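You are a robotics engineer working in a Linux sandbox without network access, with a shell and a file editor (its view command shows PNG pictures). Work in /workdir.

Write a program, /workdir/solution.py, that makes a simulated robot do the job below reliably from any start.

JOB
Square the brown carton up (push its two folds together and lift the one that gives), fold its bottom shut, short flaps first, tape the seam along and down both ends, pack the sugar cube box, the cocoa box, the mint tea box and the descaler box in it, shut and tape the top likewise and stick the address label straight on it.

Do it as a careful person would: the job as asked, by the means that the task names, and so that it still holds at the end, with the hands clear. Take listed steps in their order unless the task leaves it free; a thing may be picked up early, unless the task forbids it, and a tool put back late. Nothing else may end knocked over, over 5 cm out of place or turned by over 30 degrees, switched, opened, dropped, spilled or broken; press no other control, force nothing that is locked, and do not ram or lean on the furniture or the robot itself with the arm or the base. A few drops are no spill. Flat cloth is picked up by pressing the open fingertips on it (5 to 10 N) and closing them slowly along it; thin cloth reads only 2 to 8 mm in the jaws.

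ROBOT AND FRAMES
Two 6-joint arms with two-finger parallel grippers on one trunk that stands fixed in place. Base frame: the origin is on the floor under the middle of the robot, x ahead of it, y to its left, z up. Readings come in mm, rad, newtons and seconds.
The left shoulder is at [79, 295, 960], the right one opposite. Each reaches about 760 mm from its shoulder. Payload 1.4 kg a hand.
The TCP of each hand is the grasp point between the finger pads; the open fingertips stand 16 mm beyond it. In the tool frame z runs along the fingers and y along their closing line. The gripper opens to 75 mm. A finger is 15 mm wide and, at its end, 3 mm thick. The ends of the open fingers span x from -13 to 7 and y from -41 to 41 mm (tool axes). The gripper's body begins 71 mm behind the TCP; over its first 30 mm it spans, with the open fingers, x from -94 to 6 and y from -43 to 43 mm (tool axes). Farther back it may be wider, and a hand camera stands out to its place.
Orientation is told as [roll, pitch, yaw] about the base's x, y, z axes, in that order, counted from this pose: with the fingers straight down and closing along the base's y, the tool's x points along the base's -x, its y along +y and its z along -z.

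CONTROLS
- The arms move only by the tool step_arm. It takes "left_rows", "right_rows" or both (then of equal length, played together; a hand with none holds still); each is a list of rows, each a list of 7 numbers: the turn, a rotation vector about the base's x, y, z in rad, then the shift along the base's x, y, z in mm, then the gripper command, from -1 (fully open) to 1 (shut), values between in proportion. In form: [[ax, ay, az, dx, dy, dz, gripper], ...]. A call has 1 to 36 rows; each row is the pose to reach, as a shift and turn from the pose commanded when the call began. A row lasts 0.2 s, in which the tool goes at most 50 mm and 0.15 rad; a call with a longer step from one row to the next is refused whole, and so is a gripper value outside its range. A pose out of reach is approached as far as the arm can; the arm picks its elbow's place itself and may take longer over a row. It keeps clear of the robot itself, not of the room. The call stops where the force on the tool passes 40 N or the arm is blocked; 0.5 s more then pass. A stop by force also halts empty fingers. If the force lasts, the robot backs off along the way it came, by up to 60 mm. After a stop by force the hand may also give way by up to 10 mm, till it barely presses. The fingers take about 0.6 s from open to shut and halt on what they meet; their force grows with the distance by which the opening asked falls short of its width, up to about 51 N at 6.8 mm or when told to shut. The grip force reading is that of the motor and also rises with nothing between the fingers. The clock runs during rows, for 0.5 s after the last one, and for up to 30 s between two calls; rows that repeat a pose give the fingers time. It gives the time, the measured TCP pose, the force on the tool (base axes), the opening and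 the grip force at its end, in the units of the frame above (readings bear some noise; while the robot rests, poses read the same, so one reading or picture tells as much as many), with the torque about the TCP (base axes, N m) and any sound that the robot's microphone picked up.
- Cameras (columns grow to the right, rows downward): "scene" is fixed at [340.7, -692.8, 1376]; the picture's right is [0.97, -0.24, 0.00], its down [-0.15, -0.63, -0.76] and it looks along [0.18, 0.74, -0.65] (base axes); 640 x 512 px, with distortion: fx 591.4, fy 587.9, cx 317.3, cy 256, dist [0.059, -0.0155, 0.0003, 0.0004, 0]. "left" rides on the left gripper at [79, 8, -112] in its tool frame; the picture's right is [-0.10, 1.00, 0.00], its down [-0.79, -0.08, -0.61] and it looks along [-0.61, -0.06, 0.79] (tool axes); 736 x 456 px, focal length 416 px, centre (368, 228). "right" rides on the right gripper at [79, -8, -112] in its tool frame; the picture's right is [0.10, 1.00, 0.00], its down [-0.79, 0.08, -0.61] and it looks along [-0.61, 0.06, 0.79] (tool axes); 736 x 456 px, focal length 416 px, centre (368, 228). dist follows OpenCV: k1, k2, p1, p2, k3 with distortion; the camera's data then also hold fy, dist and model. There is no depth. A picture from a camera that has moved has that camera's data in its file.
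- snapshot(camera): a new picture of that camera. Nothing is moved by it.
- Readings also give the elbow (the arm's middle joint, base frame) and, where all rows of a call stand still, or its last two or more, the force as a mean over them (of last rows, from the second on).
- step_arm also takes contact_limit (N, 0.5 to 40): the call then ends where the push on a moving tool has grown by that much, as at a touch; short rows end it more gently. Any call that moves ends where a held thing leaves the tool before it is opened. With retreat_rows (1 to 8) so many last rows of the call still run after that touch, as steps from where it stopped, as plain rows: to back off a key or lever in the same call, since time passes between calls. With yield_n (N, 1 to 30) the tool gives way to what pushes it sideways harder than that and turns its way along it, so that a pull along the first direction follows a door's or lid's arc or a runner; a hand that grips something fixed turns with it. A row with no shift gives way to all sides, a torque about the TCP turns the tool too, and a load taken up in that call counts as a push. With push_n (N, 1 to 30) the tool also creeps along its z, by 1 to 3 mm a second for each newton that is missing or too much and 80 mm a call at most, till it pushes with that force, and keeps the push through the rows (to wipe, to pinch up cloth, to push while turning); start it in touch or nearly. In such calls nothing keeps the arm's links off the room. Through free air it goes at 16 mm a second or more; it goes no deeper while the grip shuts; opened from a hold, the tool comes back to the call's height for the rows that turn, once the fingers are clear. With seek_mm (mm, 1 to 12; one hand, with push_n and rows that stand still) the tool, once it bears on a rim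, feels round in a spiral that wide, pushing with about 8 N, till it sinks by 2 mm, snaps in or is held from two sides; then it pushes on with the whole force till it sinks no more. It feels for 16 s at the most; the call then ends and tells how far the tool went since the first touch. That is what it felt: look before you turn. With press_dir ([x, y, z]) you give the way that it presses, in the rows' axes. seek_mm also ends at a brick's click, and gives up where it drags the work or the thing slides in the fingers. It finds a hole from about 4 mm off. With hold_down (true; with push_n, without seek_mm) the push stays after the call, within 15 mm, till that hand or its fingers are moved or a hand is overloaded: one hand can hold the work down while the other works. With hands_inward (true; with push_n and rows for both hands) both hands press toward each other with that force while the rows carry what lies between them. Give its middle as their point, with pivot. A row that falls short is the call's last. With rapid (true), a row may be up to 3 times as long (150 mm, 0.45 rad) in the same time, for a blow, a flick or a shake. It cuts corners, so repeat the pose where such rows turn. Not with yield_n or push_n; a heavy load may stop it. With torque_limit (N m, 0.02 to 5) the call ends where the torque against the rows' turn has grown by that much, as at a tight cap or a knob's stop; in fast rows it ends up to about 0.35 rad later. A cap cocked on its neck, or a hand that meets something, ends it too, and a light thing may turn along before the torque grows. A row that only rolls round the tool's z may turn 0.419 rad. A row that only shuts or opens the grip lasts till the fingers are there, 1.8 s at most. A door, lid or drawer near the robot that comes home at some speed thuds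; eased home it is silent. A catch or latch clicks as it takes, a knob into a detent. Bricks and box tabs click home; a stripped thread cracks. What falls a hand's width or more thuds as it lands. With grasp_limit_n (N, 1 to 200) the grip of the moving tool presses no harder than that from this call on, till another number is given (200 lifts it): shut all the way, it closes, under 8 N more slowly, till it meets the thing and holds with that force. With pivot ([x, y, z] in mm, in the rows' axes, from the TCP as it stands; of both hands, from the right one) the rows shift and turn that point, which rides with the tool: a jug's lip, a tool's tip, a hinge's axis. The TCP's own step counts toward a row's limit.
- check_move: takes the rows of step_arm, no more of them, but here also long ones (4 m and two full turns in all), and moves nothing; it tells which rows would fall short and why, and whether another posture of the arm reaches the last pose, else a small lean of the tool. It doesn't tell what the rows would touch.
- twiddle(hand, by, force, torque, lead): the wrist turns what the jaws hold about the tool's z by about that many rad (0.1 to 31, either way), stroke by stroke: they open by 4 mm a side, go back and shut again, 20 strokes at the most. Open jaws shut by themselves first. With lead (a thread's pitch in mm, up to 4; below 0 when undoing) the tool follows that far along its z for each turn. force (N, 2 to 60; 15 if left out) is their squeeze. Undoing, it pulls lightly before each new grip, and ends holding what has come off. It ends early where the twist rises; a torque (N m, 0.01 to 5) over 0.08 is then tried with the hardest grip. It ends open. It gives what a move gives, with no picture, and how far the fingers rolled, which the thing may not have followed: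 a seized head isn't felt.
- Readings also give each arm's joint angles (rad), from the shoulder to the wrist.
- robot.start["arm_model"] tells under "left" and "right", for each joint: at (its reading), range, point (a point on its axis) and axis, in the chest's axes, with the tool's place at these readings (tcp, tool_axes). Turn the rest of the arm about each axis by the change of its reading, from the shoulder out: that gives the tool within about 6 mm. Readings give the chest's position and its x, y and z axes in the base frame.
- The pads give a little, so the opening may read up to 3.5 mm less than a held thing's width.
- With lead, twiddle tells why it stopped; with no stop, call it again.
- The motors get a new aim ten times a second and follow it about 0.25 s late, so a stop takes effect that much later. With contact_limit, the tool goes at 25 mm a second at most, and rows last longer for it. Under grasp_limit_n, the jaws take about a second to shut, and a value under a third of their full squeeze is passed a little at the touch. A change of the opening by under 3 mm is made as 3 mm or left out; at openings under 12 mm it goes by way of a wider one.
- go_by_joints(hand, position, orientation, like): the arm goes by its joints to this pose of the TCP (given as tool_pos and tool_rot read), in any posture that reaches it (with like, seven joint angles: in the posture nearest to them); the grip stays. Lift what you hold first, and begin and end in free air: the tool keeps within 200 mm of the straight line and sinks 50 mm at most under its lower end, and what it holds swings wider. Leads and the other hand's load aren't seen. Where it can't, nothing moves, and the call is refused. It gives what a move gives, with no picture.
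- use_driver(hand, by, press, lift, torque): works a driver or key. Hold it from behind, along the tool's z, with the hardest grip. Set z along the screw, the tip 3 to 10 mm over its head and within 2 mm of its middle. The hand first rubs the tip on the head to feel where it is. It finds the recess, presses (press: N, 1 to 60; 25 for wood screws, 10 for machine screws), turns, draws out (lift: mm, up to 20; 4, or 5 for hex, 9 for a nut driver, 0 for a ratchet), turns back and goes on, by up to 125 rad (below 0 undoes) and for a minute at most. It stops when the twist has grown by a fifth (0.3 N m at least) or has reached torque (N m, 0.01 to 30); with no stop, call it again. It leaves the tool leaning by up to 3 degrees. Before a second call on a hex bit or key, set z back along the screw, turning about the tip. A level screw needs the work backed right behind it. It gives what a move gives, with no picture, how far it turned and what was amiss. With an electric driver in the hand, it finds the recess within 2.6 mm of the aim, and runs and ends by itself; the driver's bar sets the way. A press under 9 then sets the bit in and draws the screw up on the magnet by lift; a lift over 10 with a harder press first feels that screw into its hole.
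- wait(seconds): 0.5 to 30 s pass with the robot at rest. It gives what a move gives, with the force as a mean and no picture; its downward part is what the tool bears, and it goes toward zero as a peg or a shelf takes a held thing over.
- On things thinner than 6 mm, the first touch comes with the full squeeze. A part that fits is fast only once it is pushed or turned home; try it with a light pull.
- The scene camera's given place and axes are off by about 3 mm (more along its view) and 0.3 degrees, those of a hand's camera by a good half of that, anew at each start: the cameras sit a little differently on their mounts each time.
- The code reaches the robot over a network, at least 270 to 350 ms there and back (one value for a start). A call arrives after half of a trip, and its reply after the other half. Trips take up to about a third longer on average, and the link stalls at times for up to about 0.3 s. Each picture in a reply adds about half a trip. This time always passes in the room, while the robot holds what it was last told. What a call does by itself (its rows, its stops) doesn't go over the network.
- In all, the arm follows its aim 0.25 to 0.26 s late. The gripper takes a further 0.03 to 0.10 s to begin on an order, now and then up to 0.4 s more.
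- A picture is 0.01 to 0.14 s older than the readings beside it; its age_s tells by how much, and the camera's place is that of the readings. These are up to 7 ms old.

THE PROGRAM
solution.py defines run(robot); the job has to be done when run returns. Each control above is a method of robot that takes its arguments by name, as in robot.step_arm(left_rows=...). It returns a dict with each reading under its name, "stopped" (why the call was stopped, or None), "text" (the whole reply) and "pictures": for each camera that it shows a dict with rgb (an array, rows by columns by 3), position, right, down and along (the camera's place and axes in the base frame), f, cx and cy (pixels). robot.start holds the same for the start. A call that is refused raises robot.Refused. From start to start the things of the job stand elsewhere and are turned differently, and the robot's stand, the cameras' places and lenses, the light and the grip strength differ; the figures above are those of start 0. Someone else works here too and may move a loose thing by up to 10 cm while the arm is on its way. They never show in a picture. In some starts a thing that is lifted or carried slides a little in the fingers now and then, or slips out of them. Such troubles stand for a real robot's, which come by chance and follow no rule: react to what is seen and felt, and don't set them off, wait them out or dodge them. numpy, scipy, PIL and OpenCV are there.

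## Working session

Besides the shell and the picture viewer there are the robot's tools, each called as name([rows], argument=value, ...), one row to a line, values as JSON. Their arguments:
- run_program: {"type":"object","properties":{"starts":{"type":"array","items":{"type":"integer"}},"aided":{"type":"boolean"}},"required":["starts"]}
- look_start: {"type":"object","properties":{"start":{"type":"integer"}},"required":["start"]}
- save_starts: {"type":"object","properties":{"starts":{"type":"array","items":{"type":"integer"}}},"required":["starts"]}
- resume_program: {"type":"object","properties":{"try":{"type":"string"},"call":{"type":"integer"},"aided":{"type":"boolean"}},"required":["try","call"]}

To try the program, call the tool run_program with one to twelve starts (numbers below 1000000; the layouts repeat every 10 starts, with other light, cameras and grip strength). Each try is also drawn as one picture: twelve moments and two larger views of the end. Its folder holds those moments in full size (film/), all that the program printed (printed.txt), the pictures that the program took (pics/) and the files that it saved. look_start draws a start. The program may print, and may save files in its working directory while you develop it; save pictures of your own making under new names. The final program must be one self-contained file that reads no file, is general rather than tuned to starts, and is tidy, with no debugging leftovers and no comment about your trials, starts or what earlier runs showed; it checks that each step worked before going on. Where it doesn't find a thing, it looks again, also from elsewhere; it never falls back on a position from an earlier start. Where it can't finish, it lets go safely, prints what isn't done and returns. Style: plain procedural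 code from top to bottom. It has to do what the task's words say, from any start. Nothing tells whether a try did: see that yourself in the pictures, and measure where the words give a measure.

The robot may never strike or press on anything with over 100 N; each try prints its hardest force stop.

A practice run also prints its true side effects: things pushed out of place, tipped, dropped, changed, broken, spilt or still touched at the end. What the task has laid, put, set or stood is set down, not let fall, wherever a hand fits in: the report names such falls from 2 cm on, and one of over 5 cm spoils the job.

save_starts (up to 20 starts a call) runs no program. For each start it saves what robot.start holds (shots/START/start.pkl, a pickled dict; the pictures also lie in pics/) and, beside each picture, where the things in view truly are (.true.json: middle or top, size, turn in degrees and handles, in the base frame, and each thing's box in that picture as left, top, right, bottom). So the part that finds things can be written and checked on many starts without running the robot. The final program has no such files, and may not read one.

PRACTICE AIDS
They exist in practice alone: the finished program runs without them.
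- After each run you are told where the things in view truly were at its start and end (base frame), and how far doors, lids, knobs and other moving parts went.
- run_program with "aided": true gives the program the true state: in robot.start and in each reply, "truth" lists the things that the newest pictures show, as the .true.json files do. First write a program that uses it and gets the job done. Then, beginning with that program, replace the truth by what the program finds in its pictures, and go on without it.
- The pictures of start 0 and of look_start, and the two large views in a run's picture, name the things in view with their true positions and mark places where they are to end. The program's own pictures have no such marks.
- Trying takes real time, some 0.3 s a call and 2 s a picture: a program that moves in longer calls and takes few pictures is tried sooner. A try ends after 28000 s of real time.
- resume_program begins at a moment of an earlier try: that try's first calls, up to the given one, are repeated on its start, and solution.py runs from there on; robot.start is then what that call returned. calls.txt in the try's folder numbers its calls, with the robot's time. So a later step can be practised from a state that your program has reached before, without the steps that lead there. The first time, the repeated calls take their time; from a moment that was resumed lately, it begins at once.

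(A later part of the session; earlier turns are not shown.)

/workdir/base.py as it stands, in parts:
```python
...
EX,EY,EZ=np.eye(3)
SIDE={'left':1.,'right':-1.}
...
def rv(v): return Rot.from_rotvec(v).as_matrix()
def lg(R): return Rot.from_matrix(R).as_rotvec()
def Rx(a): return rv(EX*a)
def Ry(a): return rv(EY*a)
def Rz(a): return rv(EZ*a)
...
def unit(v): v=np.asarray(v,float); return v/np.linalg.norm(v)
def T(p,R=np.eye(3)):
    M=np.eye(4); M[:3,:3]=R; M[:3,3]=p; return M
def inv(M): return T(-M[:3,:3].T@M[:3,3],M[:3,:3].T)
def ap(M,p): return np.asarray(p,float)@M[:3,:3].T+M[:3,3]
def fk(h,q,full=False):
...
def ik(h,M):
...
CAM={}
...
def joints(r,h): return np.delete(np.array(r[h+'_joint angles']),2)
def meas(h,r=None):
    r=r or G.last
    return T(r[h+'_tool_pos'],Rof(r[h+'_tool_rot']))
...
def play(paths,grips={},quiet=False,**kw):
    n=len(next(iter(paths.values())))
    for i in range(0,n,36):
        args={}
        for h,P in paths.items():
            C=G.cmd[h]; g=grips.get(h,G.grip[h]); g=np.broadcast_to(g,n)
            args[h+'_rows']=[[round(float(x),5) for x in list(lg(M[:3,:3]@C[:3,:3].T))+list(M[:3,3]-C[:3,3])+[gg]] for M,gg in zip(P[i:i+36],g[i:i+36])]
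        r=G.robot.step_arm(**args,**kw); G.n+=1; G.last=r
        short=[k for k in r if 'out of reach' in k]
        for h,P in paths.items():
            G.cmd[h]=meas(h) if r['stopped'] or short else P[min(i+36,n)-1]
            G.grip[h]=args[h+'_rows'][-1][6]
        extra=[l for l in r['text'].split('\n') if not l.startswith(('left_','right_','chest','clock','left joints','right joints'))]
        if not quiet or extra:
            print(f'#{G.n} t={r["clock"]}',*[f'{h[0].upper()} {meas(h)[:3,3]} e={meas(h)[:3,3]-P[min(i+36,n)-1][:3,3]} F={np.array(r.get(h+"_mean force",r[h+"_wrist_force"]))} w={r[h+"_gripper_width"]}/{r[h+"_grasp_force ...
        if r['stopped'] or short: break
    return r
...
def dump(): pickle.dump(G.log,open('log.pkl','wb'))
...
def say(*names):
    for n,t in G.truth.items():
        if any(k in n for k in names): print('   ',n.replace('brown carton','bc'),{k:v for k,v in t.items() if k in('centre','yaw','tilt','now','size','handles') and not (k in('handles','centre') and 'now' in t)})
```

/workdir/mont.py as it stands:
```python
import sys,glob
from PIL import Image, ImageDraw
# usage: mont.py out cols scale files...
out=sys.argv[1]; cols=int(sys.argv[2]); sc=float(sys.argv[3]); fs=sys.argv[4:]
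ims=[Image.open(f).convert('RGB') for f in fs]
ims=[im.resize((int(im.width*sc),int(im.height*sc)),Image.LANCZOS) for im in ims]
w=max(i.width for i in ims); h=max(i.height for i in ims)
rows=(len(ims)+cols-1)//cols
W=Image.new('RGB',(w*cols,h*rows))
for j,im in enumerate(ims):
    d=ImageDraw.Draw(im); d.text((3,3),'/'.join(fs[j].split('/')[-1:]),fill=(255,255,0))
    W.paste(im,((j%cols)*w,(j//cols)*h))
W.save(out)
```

View /workdir/tmp/m.png

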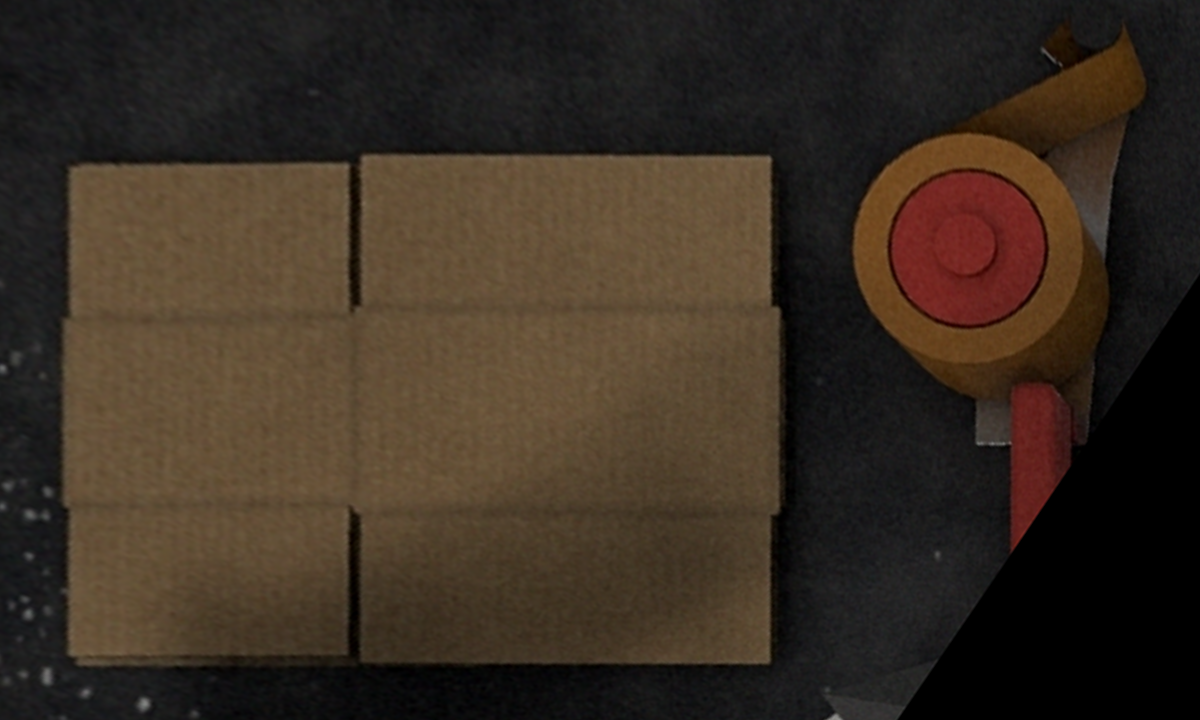

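View /workdir/tmp/m2.png

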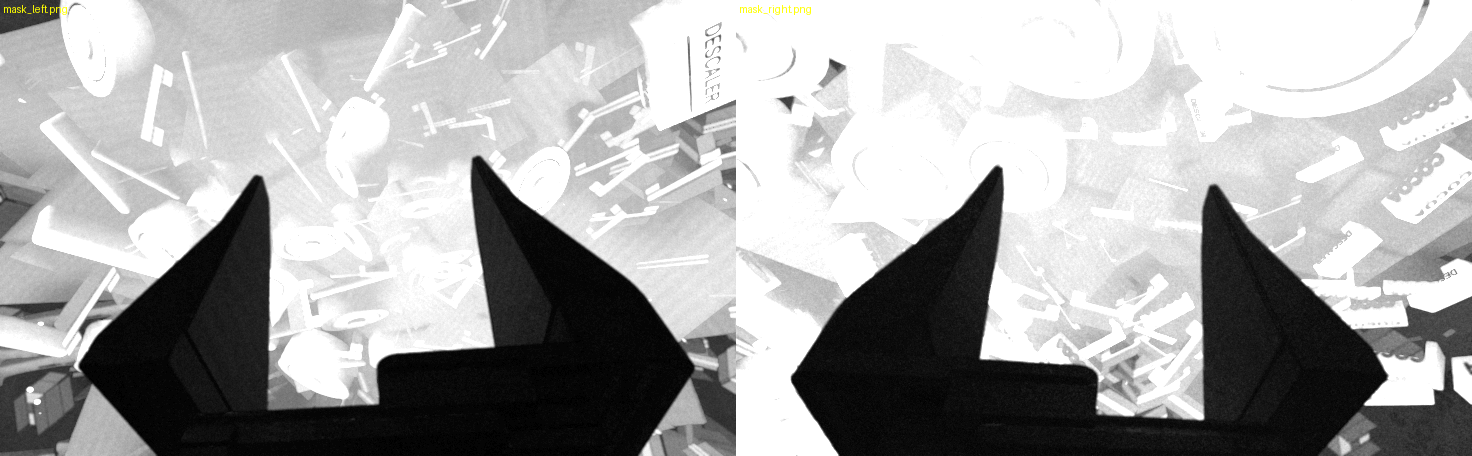

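```bash
cd /workdir; cat > vis.py <<'EOF'
TH=3.2
CORN=np.array([(a,b,c) for a in(0,1) for b in(0,1) for c in(0,1)],float)
EDG=np.array([(i,j) for i in range(8) for j in range(i+1,8) if bin(i^j).count('1')==1])
def slab(o,a,b,c): return o+CORN@np.array([a,b,c])
def panels(skew,flaps=np.zeros(8)):
    """carton frame: origin mid of front wall's outer face, x along it (left fold at -x), y bottom->top, z inward.
    flaps: bottom front,right,back,left then top"""
    d=np.array([np.cos(skew),0,np.sin(skew)])*150
    c=[np.array([-105,0,TH]),np.array([105,0,TH])]; c+=[c[1]+d,c[0]+d]
    out=[]; fl=[[],[]]
    for i in range(4):
        a,b=c[i],c[(i+1)%4]; e=unit(b-a); n=np.array([e[2],0,-e[0]]); hh=47. if i%2 else 50.5
        out.append(slab(a-EY*hh,b-a,EY*2*hh,n*TH))
        for k,s in enumerate((-1,1)):
            f=flaps[4*k+i]; v=EY*s*np.cos(f)-n*np.sin(f); m=n*np.cos(f)+EY*s*np.sin(f)
            fl[k].append(slab(a+e*3+EY*s*hh+n*TH/2-m*TH/2,b-a-6*e,v*76.3,m*TH))
    return np.array(out+fl[0]+fl[1])
def campose(p): return T(p['position'],np.c_[p['right'],p['down'],p['along']])
def proj(p,X,C=None):
    Q=ap(inv(campose(p) if C is None else C),X); z=np.maximum(Q[...,2],5); x=Q[...,0]/z; y=Q[...,1]/z
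    if 'dist' in p:
        k1,k2,p1,p2,k3=p['dist']; r=np.minimum(x*x+y*y,1.5); g=1+r*(k1+r*(k2+r*k3))
        x,y=x*g+2*p1*x*y+p2*(r+2*x*x),y*g+p1*(r+2*y*y)+2*p2*x*y
    return np.stack([x*p['f']+p['cx']-PIXOFF,y*p.get('fy',p['f'])+p['cy']-PIXOFF],-1)
PIXOFF=0.5
def sample(img,u): 
    return cv2.remap(img,u[...,0].astype('f4').reshape(len(u),-1),u[...,1].astype('f4').reshape(len(u),-1),cv2.INTER_LINEAR,borderMode=cv2.BORDER_REPLICATE).reshape(u.shape[:-1]+img.shape[2:])
def brown(p):
    a=cv2.GaussianBlur(p['rgb'].astype('f4'),(0,0),0.7); return a[...,0]-a[...,2]
def outline(p,B,C=None,step=8.,valid=None):
    H,W=p['rgb'].shape[:2]; U=proj(p,B,C); m=np.zeros((2*H,2*W),'u1')
    for u in U: cv2.fillConvexPoly(m,cv2.convexHull(np.clip((u*2+0.5)*4,-1e5,1e5).astype('i4')),1,shift=2)
    idx=[]
    for k,b in enumerate(B):
        for i,j in EDG:
            n=int(np.linalg.norm(b[i]-b[j])/step)
            idx+=[(k*8+i,k*8+j,(t+0.5)/n) for t in range(n)]
    idx=np.array(idx); I,J,t=idx[:,0].astype(int),idx[:,1].astype(int),idx[:,2:]
    V=B.reshape(-1,3); X=V[I]*(1-t)+V[J]*t; u=proj(p,X,C); d=proj(p,X+(V[J]-V[I])*0.01,C)-u
    n=np.c_[d[:,1],-d[:,0]]/np.maximum(np.linalg.norm(d,axis=1,keepdims=True),1e-9)
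    def ins(o): q=np.round((u+n*o)*2+0.5).astype(int); return m[np.clip(q[:,1],0,2*H-1),np.clip(q[:,0],0,2*W-1)]>0
    a=ins(0.7)|ins(3)|ins(6); b=ins(-0.7)|ins(-3)|ins(-6); n[a]*=-1
    keep=(a!=b)&(u[:,0]>4)&(u[:,0]<W-5)&(u[:,1]>4)&(u[:,1]<H-5)
    if valid is not None: keep&=valid[np.clip(u[:,1].astype(int),0,H-1),np.clip(u[:,0].astype(int),0,W-1)]
    return I[keep],J[keep],t[keep],u[keep],n[keep]
def edges(F,u,n,rad,valid=None,thr=4):
    o=np.arange(-rad-1,rad+1.1,0.5); pr=sample(F,u[:,None]+n[:,None]*o[None,:,None])
    g=(pr[:,:-4]-pr[:,4:]); o=o[2:-2]
    k=np.clip((g*(1-0.3*abs(o)/rad)).argmax(1),1,len(o)-2); i=np.arange(len(u))
    a,b,c=g[i,k-1],g[i,k],g[i,k+1]; off=o[k]+0.25*np.clip((a-c)/np.minimum(a-2*b+c,-1e-6),-2,2)
    e=u+n*off[:,None]; ok=b>thr
    if valid is not None: ok&=valid[np.clip(e[:,1].astype(int),0,F.shape[0]-1),np.clip(e[:,0].astype(int),0,F.shape[1]-1)]
    return e,ok
def draw(p,B,C=None,col=(0,255,0),img=None):
    img=p['rgb'].copy() if img is None else img
    for u in proj(p,B,C):
        for i,j in EDG: cv2.line(img,tuple((u[i]*4).astype(int).clip(-9999,9999).tolist()),tuple((u[j]*4).astype(int).clip(-9999,9999).tolist()),col,1,cv2.LINE_AA,2)
    return img
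def dT(x): return T(x[:3],rv(x[3:6]/200))
EOF
cat > cal1.py <<'EOF'
from base import *
exec(open('vis.py').read())
from PIL import Image
import sys
res={}
for st in (2,4,7,14):
    L=pickle.load(open(f'runs/005_start{st}/log.pkl','rb'))
    import json
    tr={}
    for l in L: tr.update(l['truth'])
    c=tr['brown carton']; yaw=np.radians(c['yaw'])
    TC=T([*c['centre'][:2],750],Rz(yaw)); B=ap(TC,panels(np.radians(2.2)))
    # scene
    p=L[1]['pic']; F=brown(p); x=np.zeros(3)
    mod=lambda x: ap(TC@T([x[0],x[1],0],Rz(x[2]/200)),panels(np.radians(2.2)))
    for rad in (8,4,2):
        I,J,t,u,n=outline(p,mod(x)); e,ok=edges(F,u,n,rad)
        def f(x):
            V=mod(x).reshape(-1,3); return ((proj(p,V[I]*(1-t)+V[J]*t)-e)*n).sum(1)[ok]
        x=least_squares(f,x,loss='cauchy',f_scale=rad/4).x
    print(st,'scene',x,np.median(abs(f(x))),np.median(f(x)))
    for h in SIDE:
        Lh=[l for l in L if l['cam']==h]
        mx=np.max([brown(l['pic']) for l in Lh],0)
        valid=cv2.erode((mx>22).astype('u1'),np.ones((9,9),'u1'))>0
        out=[]; last=np.zeros(6)
        for l in Lh:
            p=l['pic']; F=brown(p); C0=campose(p); best=None
            for x in (np.zeros(6),last):
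              for rad in (45,30,15,8,4,3):
                I,J,t,u,n=outline(p,B,C0@dT(x),valid=valid); e,ok=edges(F,u,n,rad,valid,8)
                V=B.reshape(-1,3); X=V[I]*(1-t)+V[J]*t
                f=lambda x: np.r_[((proj(p,X,C0@dT(x))-e)*n).sum(1)[ok],x*0.01*rad]
                s=least_squares(f,x,loss='cauchy',f_scale=rad/4); x=s.x
              r=f(x)[:-6]; sc=(abs(r)<1).sum()/max(len(u),1)
              if best is None or sc>best[0]: best=(sc,x,s.jac.T@s.jac,len(u))
            sc,x,H,nu=best
            if sc>0.7: last=x
            out.append(dict(q=joints(l['read'],h),M=meas(h,l['read']),C0=C0,x=x,H=H,sc=sc,F=l['read'][h+'_wrist_force']))
        res[st,h]=out
        print(st,h,np.round([o['sc'] for o in out],1))
pickle.dump(res,open('tmp/cal1.pkl','wb'))
EOF
time python3 cal1.py; python3 - <<'EOF'
from base import *
res=pickle.load(open('tmp/cal1.pkl','rb'))
for o in res[2,'right'][:16]:
    E=o['C0']@T(o['x'][:3],rv(o['x'][3:]/200))@inv(o['C0'])
    print(np.degrees(o['q']),round(o['sc'],2),'dTCP',ap(E,o['M'][:3,3])-o['M'][:3,3],'rot',np.degrees(lg(E[:3,:3])),np.sqrt(np.diag(np.linalg.inv(o['H']))).max().round(1))
EOF
```

```text
2 scene [-2.9  0.3 -0.5] 0.1808904581738044 0.09065524732533929
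2 left [1.  0.6 1.  0.8 1.  0.9 0.8 1.  0.8 0.8 0.8 0.7 1.  1.  1.  0.9 0.8 0.7 0.9 0.9 0.6 1.  0.9 1.  0.7 1.  0.7 0.9 0.8 1. ]
2 right [0.8 0.9 1.  0.9 1.  1.  0.9 1.  0.9 1.  0.9 0.9 1.  0.9 1.  0.9 1.  1.  0.9 1.  0.9 0.9 1.  0.9 0.9 0.9 1.  1.  0.9 0.6]
4 scene [ 5.1 -4.7 -0.8] 0.40207291671526335 0.40207291671526335
4 left [1.  0.9 1.  1.  0.9 1.  1.  0.8 0.9 0.9 0.9 1.  0.9 0.9 0.9 1.  0.8 0.6 0.9 1.  0.9 1.  1.  1.  1.  0.9 0.7 1.  1.  1. ]
4 right [0.9 0.9 0.8 1.  0.9 0.9 0.7 0.9 1.  1.  0.9 1.  0.9 0.9 1.  0.7 0.9 1.  1.  1.  1.  1.  0.9 1.  0.9 0.9 1.  1.  1.  0.6]
7 scene [ 4.9 -0.4 -0.2] 0.1517505555229769 0.022772537675300072
7 left [0.9 0.9 1.  1.  0.8 0.9 0.8 0.9 0.9 1.  0.8 1.  1.  1.  1.  1.  1.  0.9 0.9 0.9 0.7 0.9 1.  1.  0.9 1.  0.9 1.  0.9 0.9]
7 right [1.  0.9 1.  0.9 1.  1.  1.  0.9 0.6 0.9 1.  1.  0.9 0.9 1.  1.  1.  1.  1.  0.9 1.  0.7 0.8 1.  1.  0.9 0.9 1.  0.9 0.7]
14 scene [ 1.9 -2.8 -0.7] 0.25024499998094496 0.10363809522582498
14 left [1.  0.6 1.  0.9 0.8 1.  1.  0.9 0.9 0.9 0.9 1.  0.9 0.9 0.9 0.9 0.8 0.7 0.9 1.  1.  1.  1.  1.  1.  1.  0.7 1.  0.9 1. ]
14 right [0.9 0.9 0.8 1.  0.9 1.  1.  0.9 1.  1.  0.9 1.  0.9 0.9 1.  0.7 0.9 1.  1.  0.9 1.  1.  0.9 1.  1.  1.  0.9 0.9 1.  0.6]
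[-13.9 -21.6 138.3  59.8  38.1 -85.8] 0.84 dTCP [-26.4  22.8   1.4] rot [-1.2 -1.2 -5.6] 12.1
[ -15.    33.6   87.    54.9   37.2 -101.6] 0.91 dTCP [ -4.8 -12.8  -0.3] rot [ 0.8  0.1 -2.1] 1.2
[ 46.4  22.1  88.3  50.3 103.7  94.3] 1.0 dTCP [-6.5  6.2  2.6] rot [ 2.5 -1.3 -3.1] 1.7
[  6.   25.1  91.3  79.3  63.9 -62.4] 0.91 dTCP [-1.1 -7.  -2.7] rot [-0.5 -1.6 -3.1] 1.1
[22.1  6.1 93.7 63.3 58.6 46.1] 0.96 dTCP [-6.5  2.4  2.7] rot [ 0.3 -0.5 -3.1] 2.6
[-14.6   6.  118.3  54.5  36.9 -75.3] 1.0 dTCP [-6.7 -5.   0.6] rot [ 0.1  0.1 -2.3] 3.5
[18.4 21.2 87.2 68.3 74.4 -5. ] 0.92 dTCP [-7.4  4.   1.7] rot [-0.1 -1.8 -4. ] 1.6
[ 58.8  32.1  61.7  76.8 122.6 -88.9] 1.0 dTCP [-6.8 -2.   0.8] rot [ 4.1 -1.8 -3. ] 2.9
[ 17.3  -0.9 109.1  60.5  89.   -3.3] 0.89 dTCP [-6.2  2.1  1.1] rot [ 1.1 -2.4 -3.3] 1.9
[  16.8  -24.7  144.4   26.5   73.7 -103.8] 0.99 dTCP [-3.2 -6.7  4.9] rot [ 2.4 -0.8 -2.6] 1.9
[-2.3 14.4 98.7 66.8 51.4 32.5] 0.87 dTCP [-5.6  0.3  1.2] rot [-0.2 -0.7 -2.6] 2.7
[ 19.4  -0.3 100.4  59.   56.4  46.6] 0.93 dTCP [-7.   2.6  3.5] rot [ 0.5 -0.3 -2.9] 3.1
[ -4.3   8.1 102.7  60.7  53.2 -84.7] 0.98 dTCP [-3.2 -5.8  1.4] rot [ 0.5 -0.5 -2.7] 1.9
[  44.4   10.1   87.1   75.3  108.9 -102.3] 0.9 dTCP [-6.   2.7  2.1] rot [ 2.6 -2.5 -3.5] 4.4
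[ 30.1  -7.3 147.9  -3.7  88.4 -93. ] 0.99 dTCP [-5.7 -4.7  6.3] rot [ 3.  -0.7 -2.2] 1.5
[ -2.5  49.9  53.7  62.   58.5 -72.9] 0.91 dTCP [-1.5 -7.9 -2.1] rot [ 1.   0.3 -3.1] 2.3
real	0m13.762s
user	0m13.740s
sys	0m0.184s
```

```bash
cd /workdir; cat > cal2.py <<'EOF'
from base import *
exec(open('vis.py').read())
res=pickle.load(open('tmp/cal1.pkl','rb'))
np.set_printoptions(precision=2)
def axes(h,q):
    M=fk(h,q); out=[]
    for j in range(6):
        d=np.zeros(6); d[j]=1e-5; N=fk(h,q+d); out.append((lg(N[:3,:3]@M[:3,:3].T)/1e-5,(N[:3,3]-M[:3,3])/1e-5))
    return out
def grav(h,q):
    def U(q):
        M,p=fk(h,q,True)
        return 9.81e-3*(1.2*(p[0][2]+p[1][2])/2+1.0*(p[1][2]+p[2][2])/2+0.45*(p[2][2]+p[3][2])/2+0.9*ap(M,[-35,0,-100])[2])
    return np.array([-(U(q+d)-U(q-d))/2e-4 for d in np.eye(6)*1e-4])
def fit(key,terms,show=False):
    h=key[1]; D=res[key]; qs=np.array([ik(h,o['M']) for o in D]); qp=np.r_[[[0.3,0.2,1.5,1.2,1.57,0]],qs[:-1]]
    feats={'off':np.ones_like(qs),'grav':np.array([grav(h,q) for q in qs]),'dir':np.sign(qs-qp),'lin':qs-qs.mean(0)}
    feats['sg']=np.tanh(feats['grav']/0.05); feats['sin']=np.sin(qs); feats['cos']=np.cos(qs)
    use=[i for i,o in enumerate(D) if o['sc']>0.78]
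    names=[t for t in terms if t in feats]
    def err(x,i):
        o=D[i]; dq=sum(x[12+6*k:18+6*k]*feats[n][i] for k,n in enumerate(names))*np.pi/180
        C=dT(x[6:12]*('base' in terms))@fk(h,qs[i]+dq)@inv(o['M'])@o['C0']@dT(x[:6]*('cam' in terms))
        E=inv(o['C0'])@C; return np.r_[E[:3,3],lg(E[:3,:3])*200]-o['x']
    Ls={i:np.linalg.cholesky(np.linalg.inv(np.linalg.inv(D[i]['H'])*1.0+np.eye(6)*0.1)).T for i in use}
    f=lambda x: np.r_[np.concatenate([Ls[i]@err(x,i) for i in use]),x[:12]*0.3,x[12:]*0.05]
    x=least_squares(f,np.zeros(12+6*len(names)),loss='soft_l1',f_scale=3).x
    r=f(x)[:6*len(use)]; e=np.array([err(x,i) for i in use])
    print(key,terms,'rms',np.sqrt(np.mean(r**2)).round(2),'med',np.median(abs(r)).round(2),'rot',np.degrees(np.median(np.linalg.norm(e[:,3:],axis=1))/200).round(2))
    if show:
        print('    cam',x[:6],'base',x[6:12])
        for k,n in enumerate(names): print('   ',n,x[12+6*k:18+6*k])
if __name__=='__main__':
  for key in [(2,'right'),(7,'left')]:
    for terms in (['off'],['off','cam'],['off','cam','grav'],['off','cam','dir'],['off','cam','sg'],['off','cam','lin'],['off','cam','grav','dir'],['off','cam','grav','dir','sg']): fit(key,terms,len(terms)>4)
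EOF
time python3 cal2.py
```

```text
(2, 'right') ['off'] rms 5.1 med 1.98 rot 0.57
(2, 'right') ['off', 'cam'] rms 3.02 med 1.74 rot 0.6
(2, 'right') ['off', 'cam', 'grav'] rms 2.49 med 1.3 rot 0.48
(2, 'right') ['off', 'cam', 'dir'] rms 2.83 med 1.72 rot 0.59
(2, 'right') ['off', 'cam', 'sg'] rms 2.94 med 1.63 rot 0.47
(2, 'right') ['off', 'cam', 'lin'] rms 2.46 med 1.36 rot 0.6
(2, 'right') ['off', 'cam', 'grav', 'dir'] rms 2.45 med 1.27 rot 0.5
(2, 'right') ['off', 'cam', 'grav', 'dir', 'sg'] rms 2.43 med 1.23 rot 0.47
    cam [-0.81 -0.77 -8.53 -1.51 -0.1  -0.42] base [-0.  0.  0. -0.  0.  0.]
    off [ 0.2  -1.38  0.71 -3.77 -0.02  3.67]
    grav [  0.     0.18   0.35   0.09  -0.17 -12.26]
    dir [ 0.04 -0.05 -0.05  0.04 -0.07 -0.04]
    sg [-0.   -1.33  0.71  0.07  0.13  0.88]
(7, 'left') ['off'] rms 3.45 med 1.7 rot 0.67
(7, 'left') ['off', 'cam'] rms 3.35 med 1.53 rot 0.64
(7, 'left') ['off', 'cam', 'grav'] rms 3.15 med 1.46 rot 0.63
(7, 'left') ['off', 'cam', 'dir'] rms 3.28 med 1.49 rot 0.67
(7, 'left') ['off', 'cam', 'sg'] rms 3.26 med 1.62 rot 0.63
(7, 'left') ['off', 'cam', 'lin'] rms 3.1 med 1.51 rot 0.6
(7, 'left') ['off', 'cam', 'grav', 'dir'] rms 3.1 med 1.38 rot 0.64
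(7, 'left') ['off', 'cam', 'grav', 'dir', 'sg'] rms 3.05 med 1.32 rot 0.65
    cam [-1.   -1.3   0.65 -1.22 -0.05 -0.01] base [ 0.  0.  0.  0. -0.  0.]
    off [ 0.61  0.28  0.1  -0.13  2.61 -1.49]
    grav [ 0.    0.01 -0.12  0.53 -1.66 -7.2 ]
    dir [-0.09 -0.07  0.01 -0.02 -0.11  0.02]
    sg [0.   0.28 0.1  0.22 0.21 0.73]
real	0m14.108s
user	0m14.279s
sys	0m0.032s
```

```bash
cd /workdir; python3 - <<'EOF'
from cal2 import *
for st in (2,4,7,14):
    L=pickle.load(open(f'runs/005_start{st}/log.pkl','rb'))
    for h in SIDE:
        l=[l for l in L if l['cam']==h][3]; p=l['pic']
        E=inv(CAM[h])@inv(meas(h,l['read']))@campose(p)
        print(st,h,{k:v for k,v in p.items() if k not in('rgb','position','right','down','along')},E[:3,3],np.degrees(lg(E[:3,:3])))
for key in res: fit(key,['off','cam','grav','sg'],True)
EOF
```

```text
2 left {'f': 415.8, 'cx': 368.0, 'cy': 228.0, 'age_s': 0.017} [-0.    0.2  -0.08] [ 0.05  0.03 -0.08]
2 right {'f': 415.8, 'cx': 368.0, 'cy': 228.0, 'age_s': 0.029} [ 0.35  0.22 -2.25] [0.02 0.08 0.09]
4 left {'f': 415.8, 'cx': 368.0, 'cy': 228.0, 'age_s': 0.016} [-0.55  0.08 -0.33] [ 0.08  0.02 -0.01]
4 right {'f': 415.8, 'cx': 368.0, 'cy': 228.0, 'age_s': 0.019} [ 0.94 -1.51 -1.86] [ 0.03 -0.07  0.16]
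7 left {'f': 415.8, 'cx': 368.0, 'cy': 228.0, 'age_s': 0.05} [0.02 0.42 0.02] [ 0.17 -0.1  -0.07]
7 right {'f': 415.8, 'cx': 368.0, 'cy': 228.0, 'age_s': 0.028} [-0.38  1.32 -1.54] [0.11 0.01 0.23]
14 left {'f': 415.8, 'cx': 368.0, 'cy': 228.0, 'age_s': 0.03} [-0.61  0.1   0.01] [ 0.12  0.06 -0.16]
14 right {'f': 415.8, 'cx': 368.0, 'cy': 228.0, 'age_s': 0.045} [ 1.01 -0.31 -1.56] [ 0.07 -0.    0.06]
(2, 'left') ['off', 'cam', 'grav', 'sg'] rms 2.18 med 1.18 rot 0.59
    cam [-0.11  0.48 -3.1  -1.18  0.94  0.83] base [ 0.  0.  0.  0. -0.  0.]
    off [-0.16  1.22 -1.51  2.43  1.16  0.65]
    grav [ 0.   -0.07  0.17  0.16 -1.35  8.83]
    sg [ 0.    1.22 -1.51  0.11  0.15 -0.26]
(2, 'right') ['off', 'cam', 'grav', 'sg'] rms 2.47 med 1.21 rot 0.46
    cam [-0.74 -0.9  -8.58 -1.46 -0.06 -0.63] base [ 0.  0.  0.  0.  0. -0.]
    off [ 0.19 -1.34  0.59 -3.68 -0.07  3.73]
    grav [ 0.    0.18  0.38  0.01  0.05 -8.98]
    sg [ 0.   -1.34  0.59  0.07  0.15  0.73]
(4, 'left') ['off', 'cam', 'grav', 'sg'] rms 2.34 med 1.43 rot 0.6
    cam [-0.31  0.43 -0.01 -0.32  0.55  0.35] base [ 0.  0.  0. -0. -0. -0.]
    off [-0.17  0.63 -1.03  0.09 -0.23 -3.71]
    grav [-0.   -0.01  0.35 -0.11 -1.67  6.55]
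    sg [-0.    0.63 -1.03  0.01  0.54 -0.27]
(4, 'right') ['off', 'cam', 'grav', 'sg'] rms 1.97 med 0.98 rot 0.39
    cam [ 0.3  -2.61 -1.57 -0.65 -0.24 -0.24] base [-0. -0.  0. -0. -0.  0.]
    off [-0.12 -0.01 -0.09  0.19  0.37  0.77]
    grav [  0.     0.03   0.02   0.67   0.01 -13.37]
    sg [ 0.   -0.01 -0.09  0.04  0.06  0.94]
(7, 'left') ['off', 'cam', 'grav', 'sg'] rms 3.11 med 1.51 rot 0.66
    cam [-0.78 -1.53  1.24 -1.19 -0.02  0.1 ] base [-0.  0.  0.  0. -0. -0.]
    off [ 0.56  0.34  0.09 -0.17  2.54 -1.48]
    grav [ 0.   -0.02 -0.09  0.53 -1.33 -9.89]
    sg [-0.    0.34  0.09  0.23  0.14  0.84]
(7, 'right') ['off', 'cam', 'grav', 'sg'] rms 2.76 med 1.58 rot 0.58
    cam [ 0.72 -5.38 11.3   0.35 -1.56 -0.77] base [-0.  0.  0.  0. -0. -0.]
    off [0.19 1.18 0.3  3.26 1.96 0.07]
    grav [ 0.   -0.12 -0.63  1.77 -1.42 11.25]
    sg [ 0.    1.18  0.3  -0.01  0.33 -0.63]
(14, 'left') ['off', 'cam', 'grav', 'sg'] rms 2.35 med 1.32 rot 0.55
    cam [-1.2  -0.81 -4.32 -0.79  0.22  0.98] base [ 0. -0.  0.  0. -0. -0.]
    off [-0.19  0.58 -0.96  0.17 -0.2  -3.63]
    grav [ 0.   -0.    0.32 -0.   -1.46  2.82]
    sg [-0.    0.58 -0.96  0.01  0.45 -0.03]
(14, 'right') ['off', 'cam', 'grav', 'sg'] rms 2.08 med 1.19 rot 0.49
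    cam [-2.01 -4.36  3.22 -0.73 -0.69  0.33] base [-0.  0.  0.  0.  0. -0.]
    off [-0.22  0.14 -0.21  0.3   0.36  0.45]
    grav [ -0.     0.01   0.02   0.58   0.13 -12.64]
    sg [ 0.    0.14 -0.21  0.05 -0.02  0.88]
```

```bash
cd /workdir; python3 - <<'EOF'
from cal2 import *
from PIL import Image
for h in SIDE:
  img=np.zeros((456,736,3),'u1')
  for st,col in zip((2,4,7,14),[(255,0,0),(0,255,0),(80,80,255),(255,255,0)]):
    L=pickle.load(open(f'runs/005_start{st}/log.pkl','rb'))
    mx=np.max([brown(l['pic']) for l in L if l['cam']==h],0)
    m=(mx<22).astype('u1'); n,lab,stt,_=cv2.connectedComponentsWithStats(m); m=(lab==lab[440,368]).astype('u1')
    cv2.drawContours(img,cv2.findContours(m,cv2.RETR_EXTERNAL,cv2.CHAIN_APPROX_NONE)[0],-1,col,1)
    tips=[]
    for a,b in((200,368),(368,560)):
        y,x=np.nonzero(m[:,a:b]); k=y<y.min()+3; tips.append((round(x[k].mean()+a,1),y.min()))
    print(h,st,tips,tips[1][0]-tips[0][0])
  print(proj(dict(f=415.8,cx=368,cy=228),np.array([[7,-39,16],[7,39,16.]]),CAM[h]))
  Image.fromarray(img).save(f'tmp/mask_{h}.png')
EOF
python3 mont.py tmp/m2.png 2 1 tmp/mask_left.png tmp/mask_right.png
```

```text
left 2 [(np.float64(256.9), np.int64(175)), (np.float64(477.5), np.int64(156))] 220.60000000000002
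left 4 [(np.float64(250.9), np.int64(182)), (np.float64(478.8), np.int64(162))] 227.9
left 7 [(np.float64(258.1), np.int64(179)), (np.float64(484.0), np.int64(160))] 225.89999999999998
left 14 [(np.float64(258.2), np.int64(185)), (np.float64(479.3), np.int64(165))] 221.10000000000002
[[255.73 176.42]
 [477.46 156.94]]
right 2 [(np.float64(261.2), np.int64(166)), (np.float64(477.5), np.int64(185))] 216.3
right 4 [(np.float64(258.1), np.int64(163)), (np.float64(475.5), np.int64(182))] 217.39999999999998
right 7 [(np.float64(256.9), np.int64(166)), (np.float64(483.2), np.int64(185))] 226.3
right 14 [(np.float64(261.9), np.int64(167)), (np.float64(486.6), np.int64(186))] 224.70000000000005
[[257.54 156.94]
 [479.27 176.42]]
```

View /workdir/tmp/m2.png

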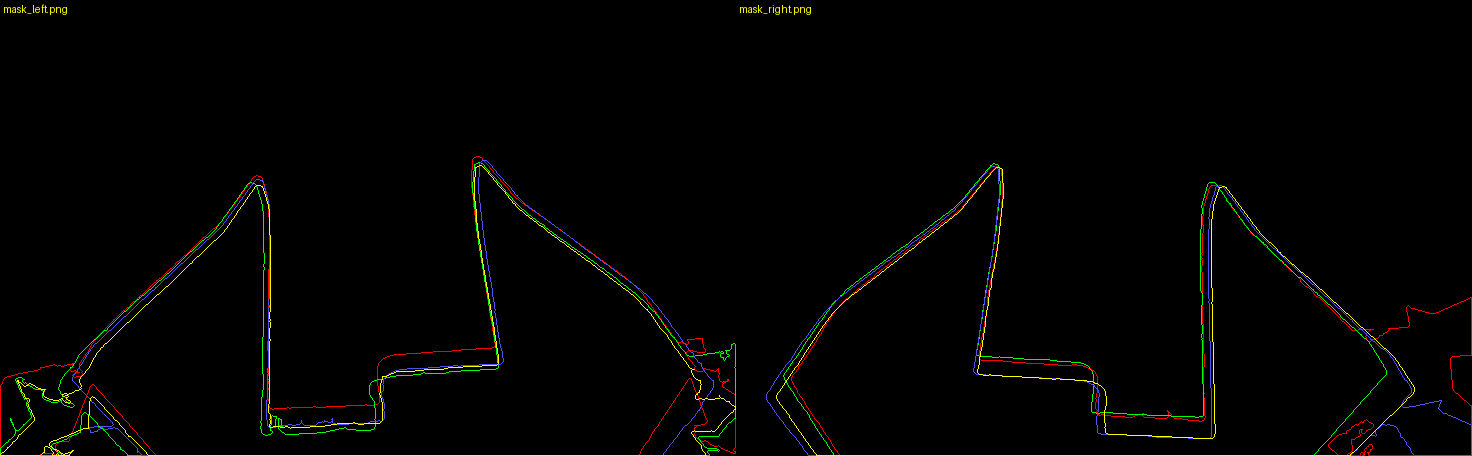

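```bash
cd /workdir; cat > cal3.py <<'EOF'
from cal2 import *
def fk2(h,q,e):
    s=-SIDE[h]; M=T([60,300*SIDE[h],960.])
    for j,(p,R) in enumerate([([0,0,0],Rz(s*q[0])),([20,0,0],Ry(q[1])),([0,0,264],Ry(q[2])),([-60,0,245],Ry(q[3])),([0,0,74],Rx(s*(q[4]-np.pi/2))),([0,0,0],Rz(s*q[5]))]):
        M=M@T(p)@dT(e[j])@T([0,0,0],R)
    return M@T([44,0,166.3])
def fit(key,mask,gr=(),show=True):
    h=key[1]; D=res[key]; qs=np.array([ik(h,o['M']) for o in D])
    g=np.array([grav(h,q) for q in qs])
    use=[i for i,o in enumerate(D) if o['sc']>0.78]
    Ms=[inv(o['M'])@o['C0'] for o in D]
    def err(x,i):
        o=D[i]; dq=(x[6:12]+x[12:18]*g[i]*('g' in gr)+x[18:24]*np.tanh(g[i]/0.05)*[0,0,0,1,1,1]*('s' in gr))*np.pi/180
        e=np.zeros((6,6)); e[mask]=x[24:]
        C=fk2(h,qs[i]+dq,e)@Ms[i]@dT(x[:6])
        E=inv(o['C0'])@C; return np.r_[E[:3,3],lg(E[:3,:3])*200]-o['x']
    Ls={i:np.linalg.cholesky(np.linalg.inv(np.linalg.inv(D[i]['H'])*1.0+np.eye(6)*0.1)).T for i in use}
    f=lambda x: np.r_[np.concatenate([Ls[i]@err(x,i) for i in use]),x[:6]*0.6,x[6:24]*0.05,x[24:]*0.2]
    x=least_squares(f,np.zeros(24+mask.sum()),loss='soft_l1',f_scale=3,max_nfev=12).x
    r=f(x)[:6*len(use)]; e=np.array([err(x,i) for i in use])
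    print(key,gr,'rms',np.sqrt(np.mean(r**2)).round(2),'med',np.median(abs(r)).round(2),'rot',np.degrees(np.median(np.linalg.norm(e[:,3:],axis=1))/200).round(2))
    if show: print('   cam',x[:6],'off',x[6:12],'\n   g',x[12:18],'s',x[18:24],'\n   e',x[24:])
m=np.zeros((6,6),bool); m[:,:3]=True
for key in [(2,'right'),(7,'right'),(7,'left')]:
    fit(key,m,'gs')
m[:]=True
for key in [(2,'right'),(7,'right')]:
    fit(key,m,'gs')
EOF
time python3 cal3.py
```

```text
(2, 'right') gs rms 1.62 med 0.99 rot 0.42
   cam [-0.09 -3.79 -3.59 -1.46 -0.57 -0.2 ] off [-0.09 -1.23  1.12 -2.77  0.15  3.26] 
   g [ -0.     0.09  -0.01   0.36  -0.36 -18.03] s [ 0.    0.   -0.    0.1  -0.02  1.24] 
   e [-9.5  -2.54 -0.8   5.8   0.1  -0.8  -0.03  0.1   1.61  0.54  0.09 -1.99  0.46  0.1   3.    0.46  1.47 -4.02]
(7, 'right') gs rms 1.72 med 0.86 rot 0.37
   cam [-0.04 -0.01  0.26  0.08 -0.8  -0.29] off [ 0.75 -1.03  2.81  2.43  2.07  0.62] 
   g [-0.    0.04 -0.35  0.8  -1.01  8.63] s [ 0.   -0.    0.    0.09  0.3  -0.45] 
   e [18.08  1.04 -1.77  1.38 -0.06 -1.77 -0.05 -0.06 -0.69  0.67 -0.06 -2.78  0.23 -0.06  1.83  0.23  1.03  2.09]
(7, 'left') gs rms 2.61 med 1.34 rot 0.52
   cam [ 0.1  -1.77 -1.12 -1.72  0.3   0.09] off [ 0.06 -1.9   0.35  1.02  2.47 -1.99] 
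   g [ 0.    0.06  0.15  0.02 -1.23 -3.95] s [-0.   -0.    0.    0.09  0.11  0.49] 
   e [-4.1  -5.49 -5.1   1.01  0.19 -5.1  -0.03  0.2   5.84 -0.71  0.2   2.89 -1.48  0.2   1.86 -1.47 -0.02  1.01]
(2, 'right') gs rms 1.35 med 0.74 rot 0.27
   cam [ 0.07 -4.11 -3.38 -1.13 -0.39 -0.2 ] off [ 0.19  0.52 -0.08 -2.78  0.01  3.59] 
   g [ 0.    0.06  0.1   0.19  0.41 -6.33] s [-0.    0.   -0.    0.09  0.    0.48] 
   e [-12.19  -2.71  -1.28  -0.53  -4.13   0.     4.91  -0.55  -1.09  -0.67   0.01   0.06   0.    -0.55   0.75   0.9    0.     0.28   0.21  -0.55  -0.68   0.26  -0.05   0.67   0.31  -0.55  -0.93  -0.
  -0.16   0.07   0.3   -0.62  -2.41   0.     0.65   0.06]
(7, 'right') gs rms 1.57 med 0.71 rot 0.36
   cam [-0.13  0.01  0.5   0.45 -0.63 -0.25] off [ 0.86 -0.18  2.39  2.3   1.94  0.76] 
   g [-0.    0.04 -0.26  0.68  0.14  6.16] s [ 0.   -0.    0.    0.12  0.26 -0.38] 
   e [16.07  1.27 -2.42  0.13 -3.61  0.02  3.53 -0.4  -2.63 -0.27 -0.    0.07 -0.03 -0.4  -0.96  0.56  0.04  0.1   0.67 -0.4  -2.75  0.04  0.04  0.04  0.28 -0.4  -0.68  0.04 -0.06  0.11  0.28 -0.06  3.42
  0.03  0.61  0.01]
real	0m14.340s
user	0m19.651s
sys	0m0.036s
```

```bash
cd /workdir; python3 - <<'EOF'
from cal2 import *
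np.set_printoptions(precision=0)
C=CAM['right']
def bp(u,v,y):
    d=C[:3,:3]@[(u-368)/416,(v-228)/416,1]; t=(y-C[1,3])/d[1]; return C[:3,3]+d*t
for uv in [(470,183),(463,195),(460,215),(463,420),(545,345),(495,420),(482,215)]: print(uv,bp(*uv,37.5))
for uv in [(256,163),(258,185),(236,355),(173,318),(186,352),(240,195)]: print(uv,bp(*uv,-37.5))
EOF
python3 - <<'EOF'
from PIL import Image
im=Image.open('/workdir/runs/004_start0/pics/019_right.png').crop((0,140,736,456)).resize((1472,632)).point(lambda v:min(255,v*2.5)); 
im2=Image.open('/workdir/shots/6/pics/000_scene.png').crop((80,0,360,260)).resize((700,650)).point(lambda v:min(255,v*2.2))
im3=Image.open('/workdir/shots/1/pics/000_scene.png').crop((0,20,280,280)).resize((700,650)).point(lambda v:min(255,v*2.2))
W=Image.new('RGB',(1472,1282)); W.paste(im,(0,0)); W.paste(im2,(0,632)); W.paste(im3,(720,632)); W.save('/workdir/tmp/m.png')
EOF
```

```text
(470, 183) [ 2. 38. 20.]
(463, 195) [-6. 38. 24.]
(460, 215) [-13.  38.  21.]
(463, 420) [-55.  38. -41.]
(545, 345) [  8.  38. -56.]
(495, 420) [-28.  38. -54.]
(482, 215) [ 2. 38. -0.]
(256, 163) [ 10. -38.   7.]
(258, 185) [  2. -38.   7.]
(236, 355) [-33. -38. -35.]
(173, 318) [ 16. -38. -62.]
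(186, 352) [  5. -38. -61.]
(240, 195) [ 11. -38. -14.]
```

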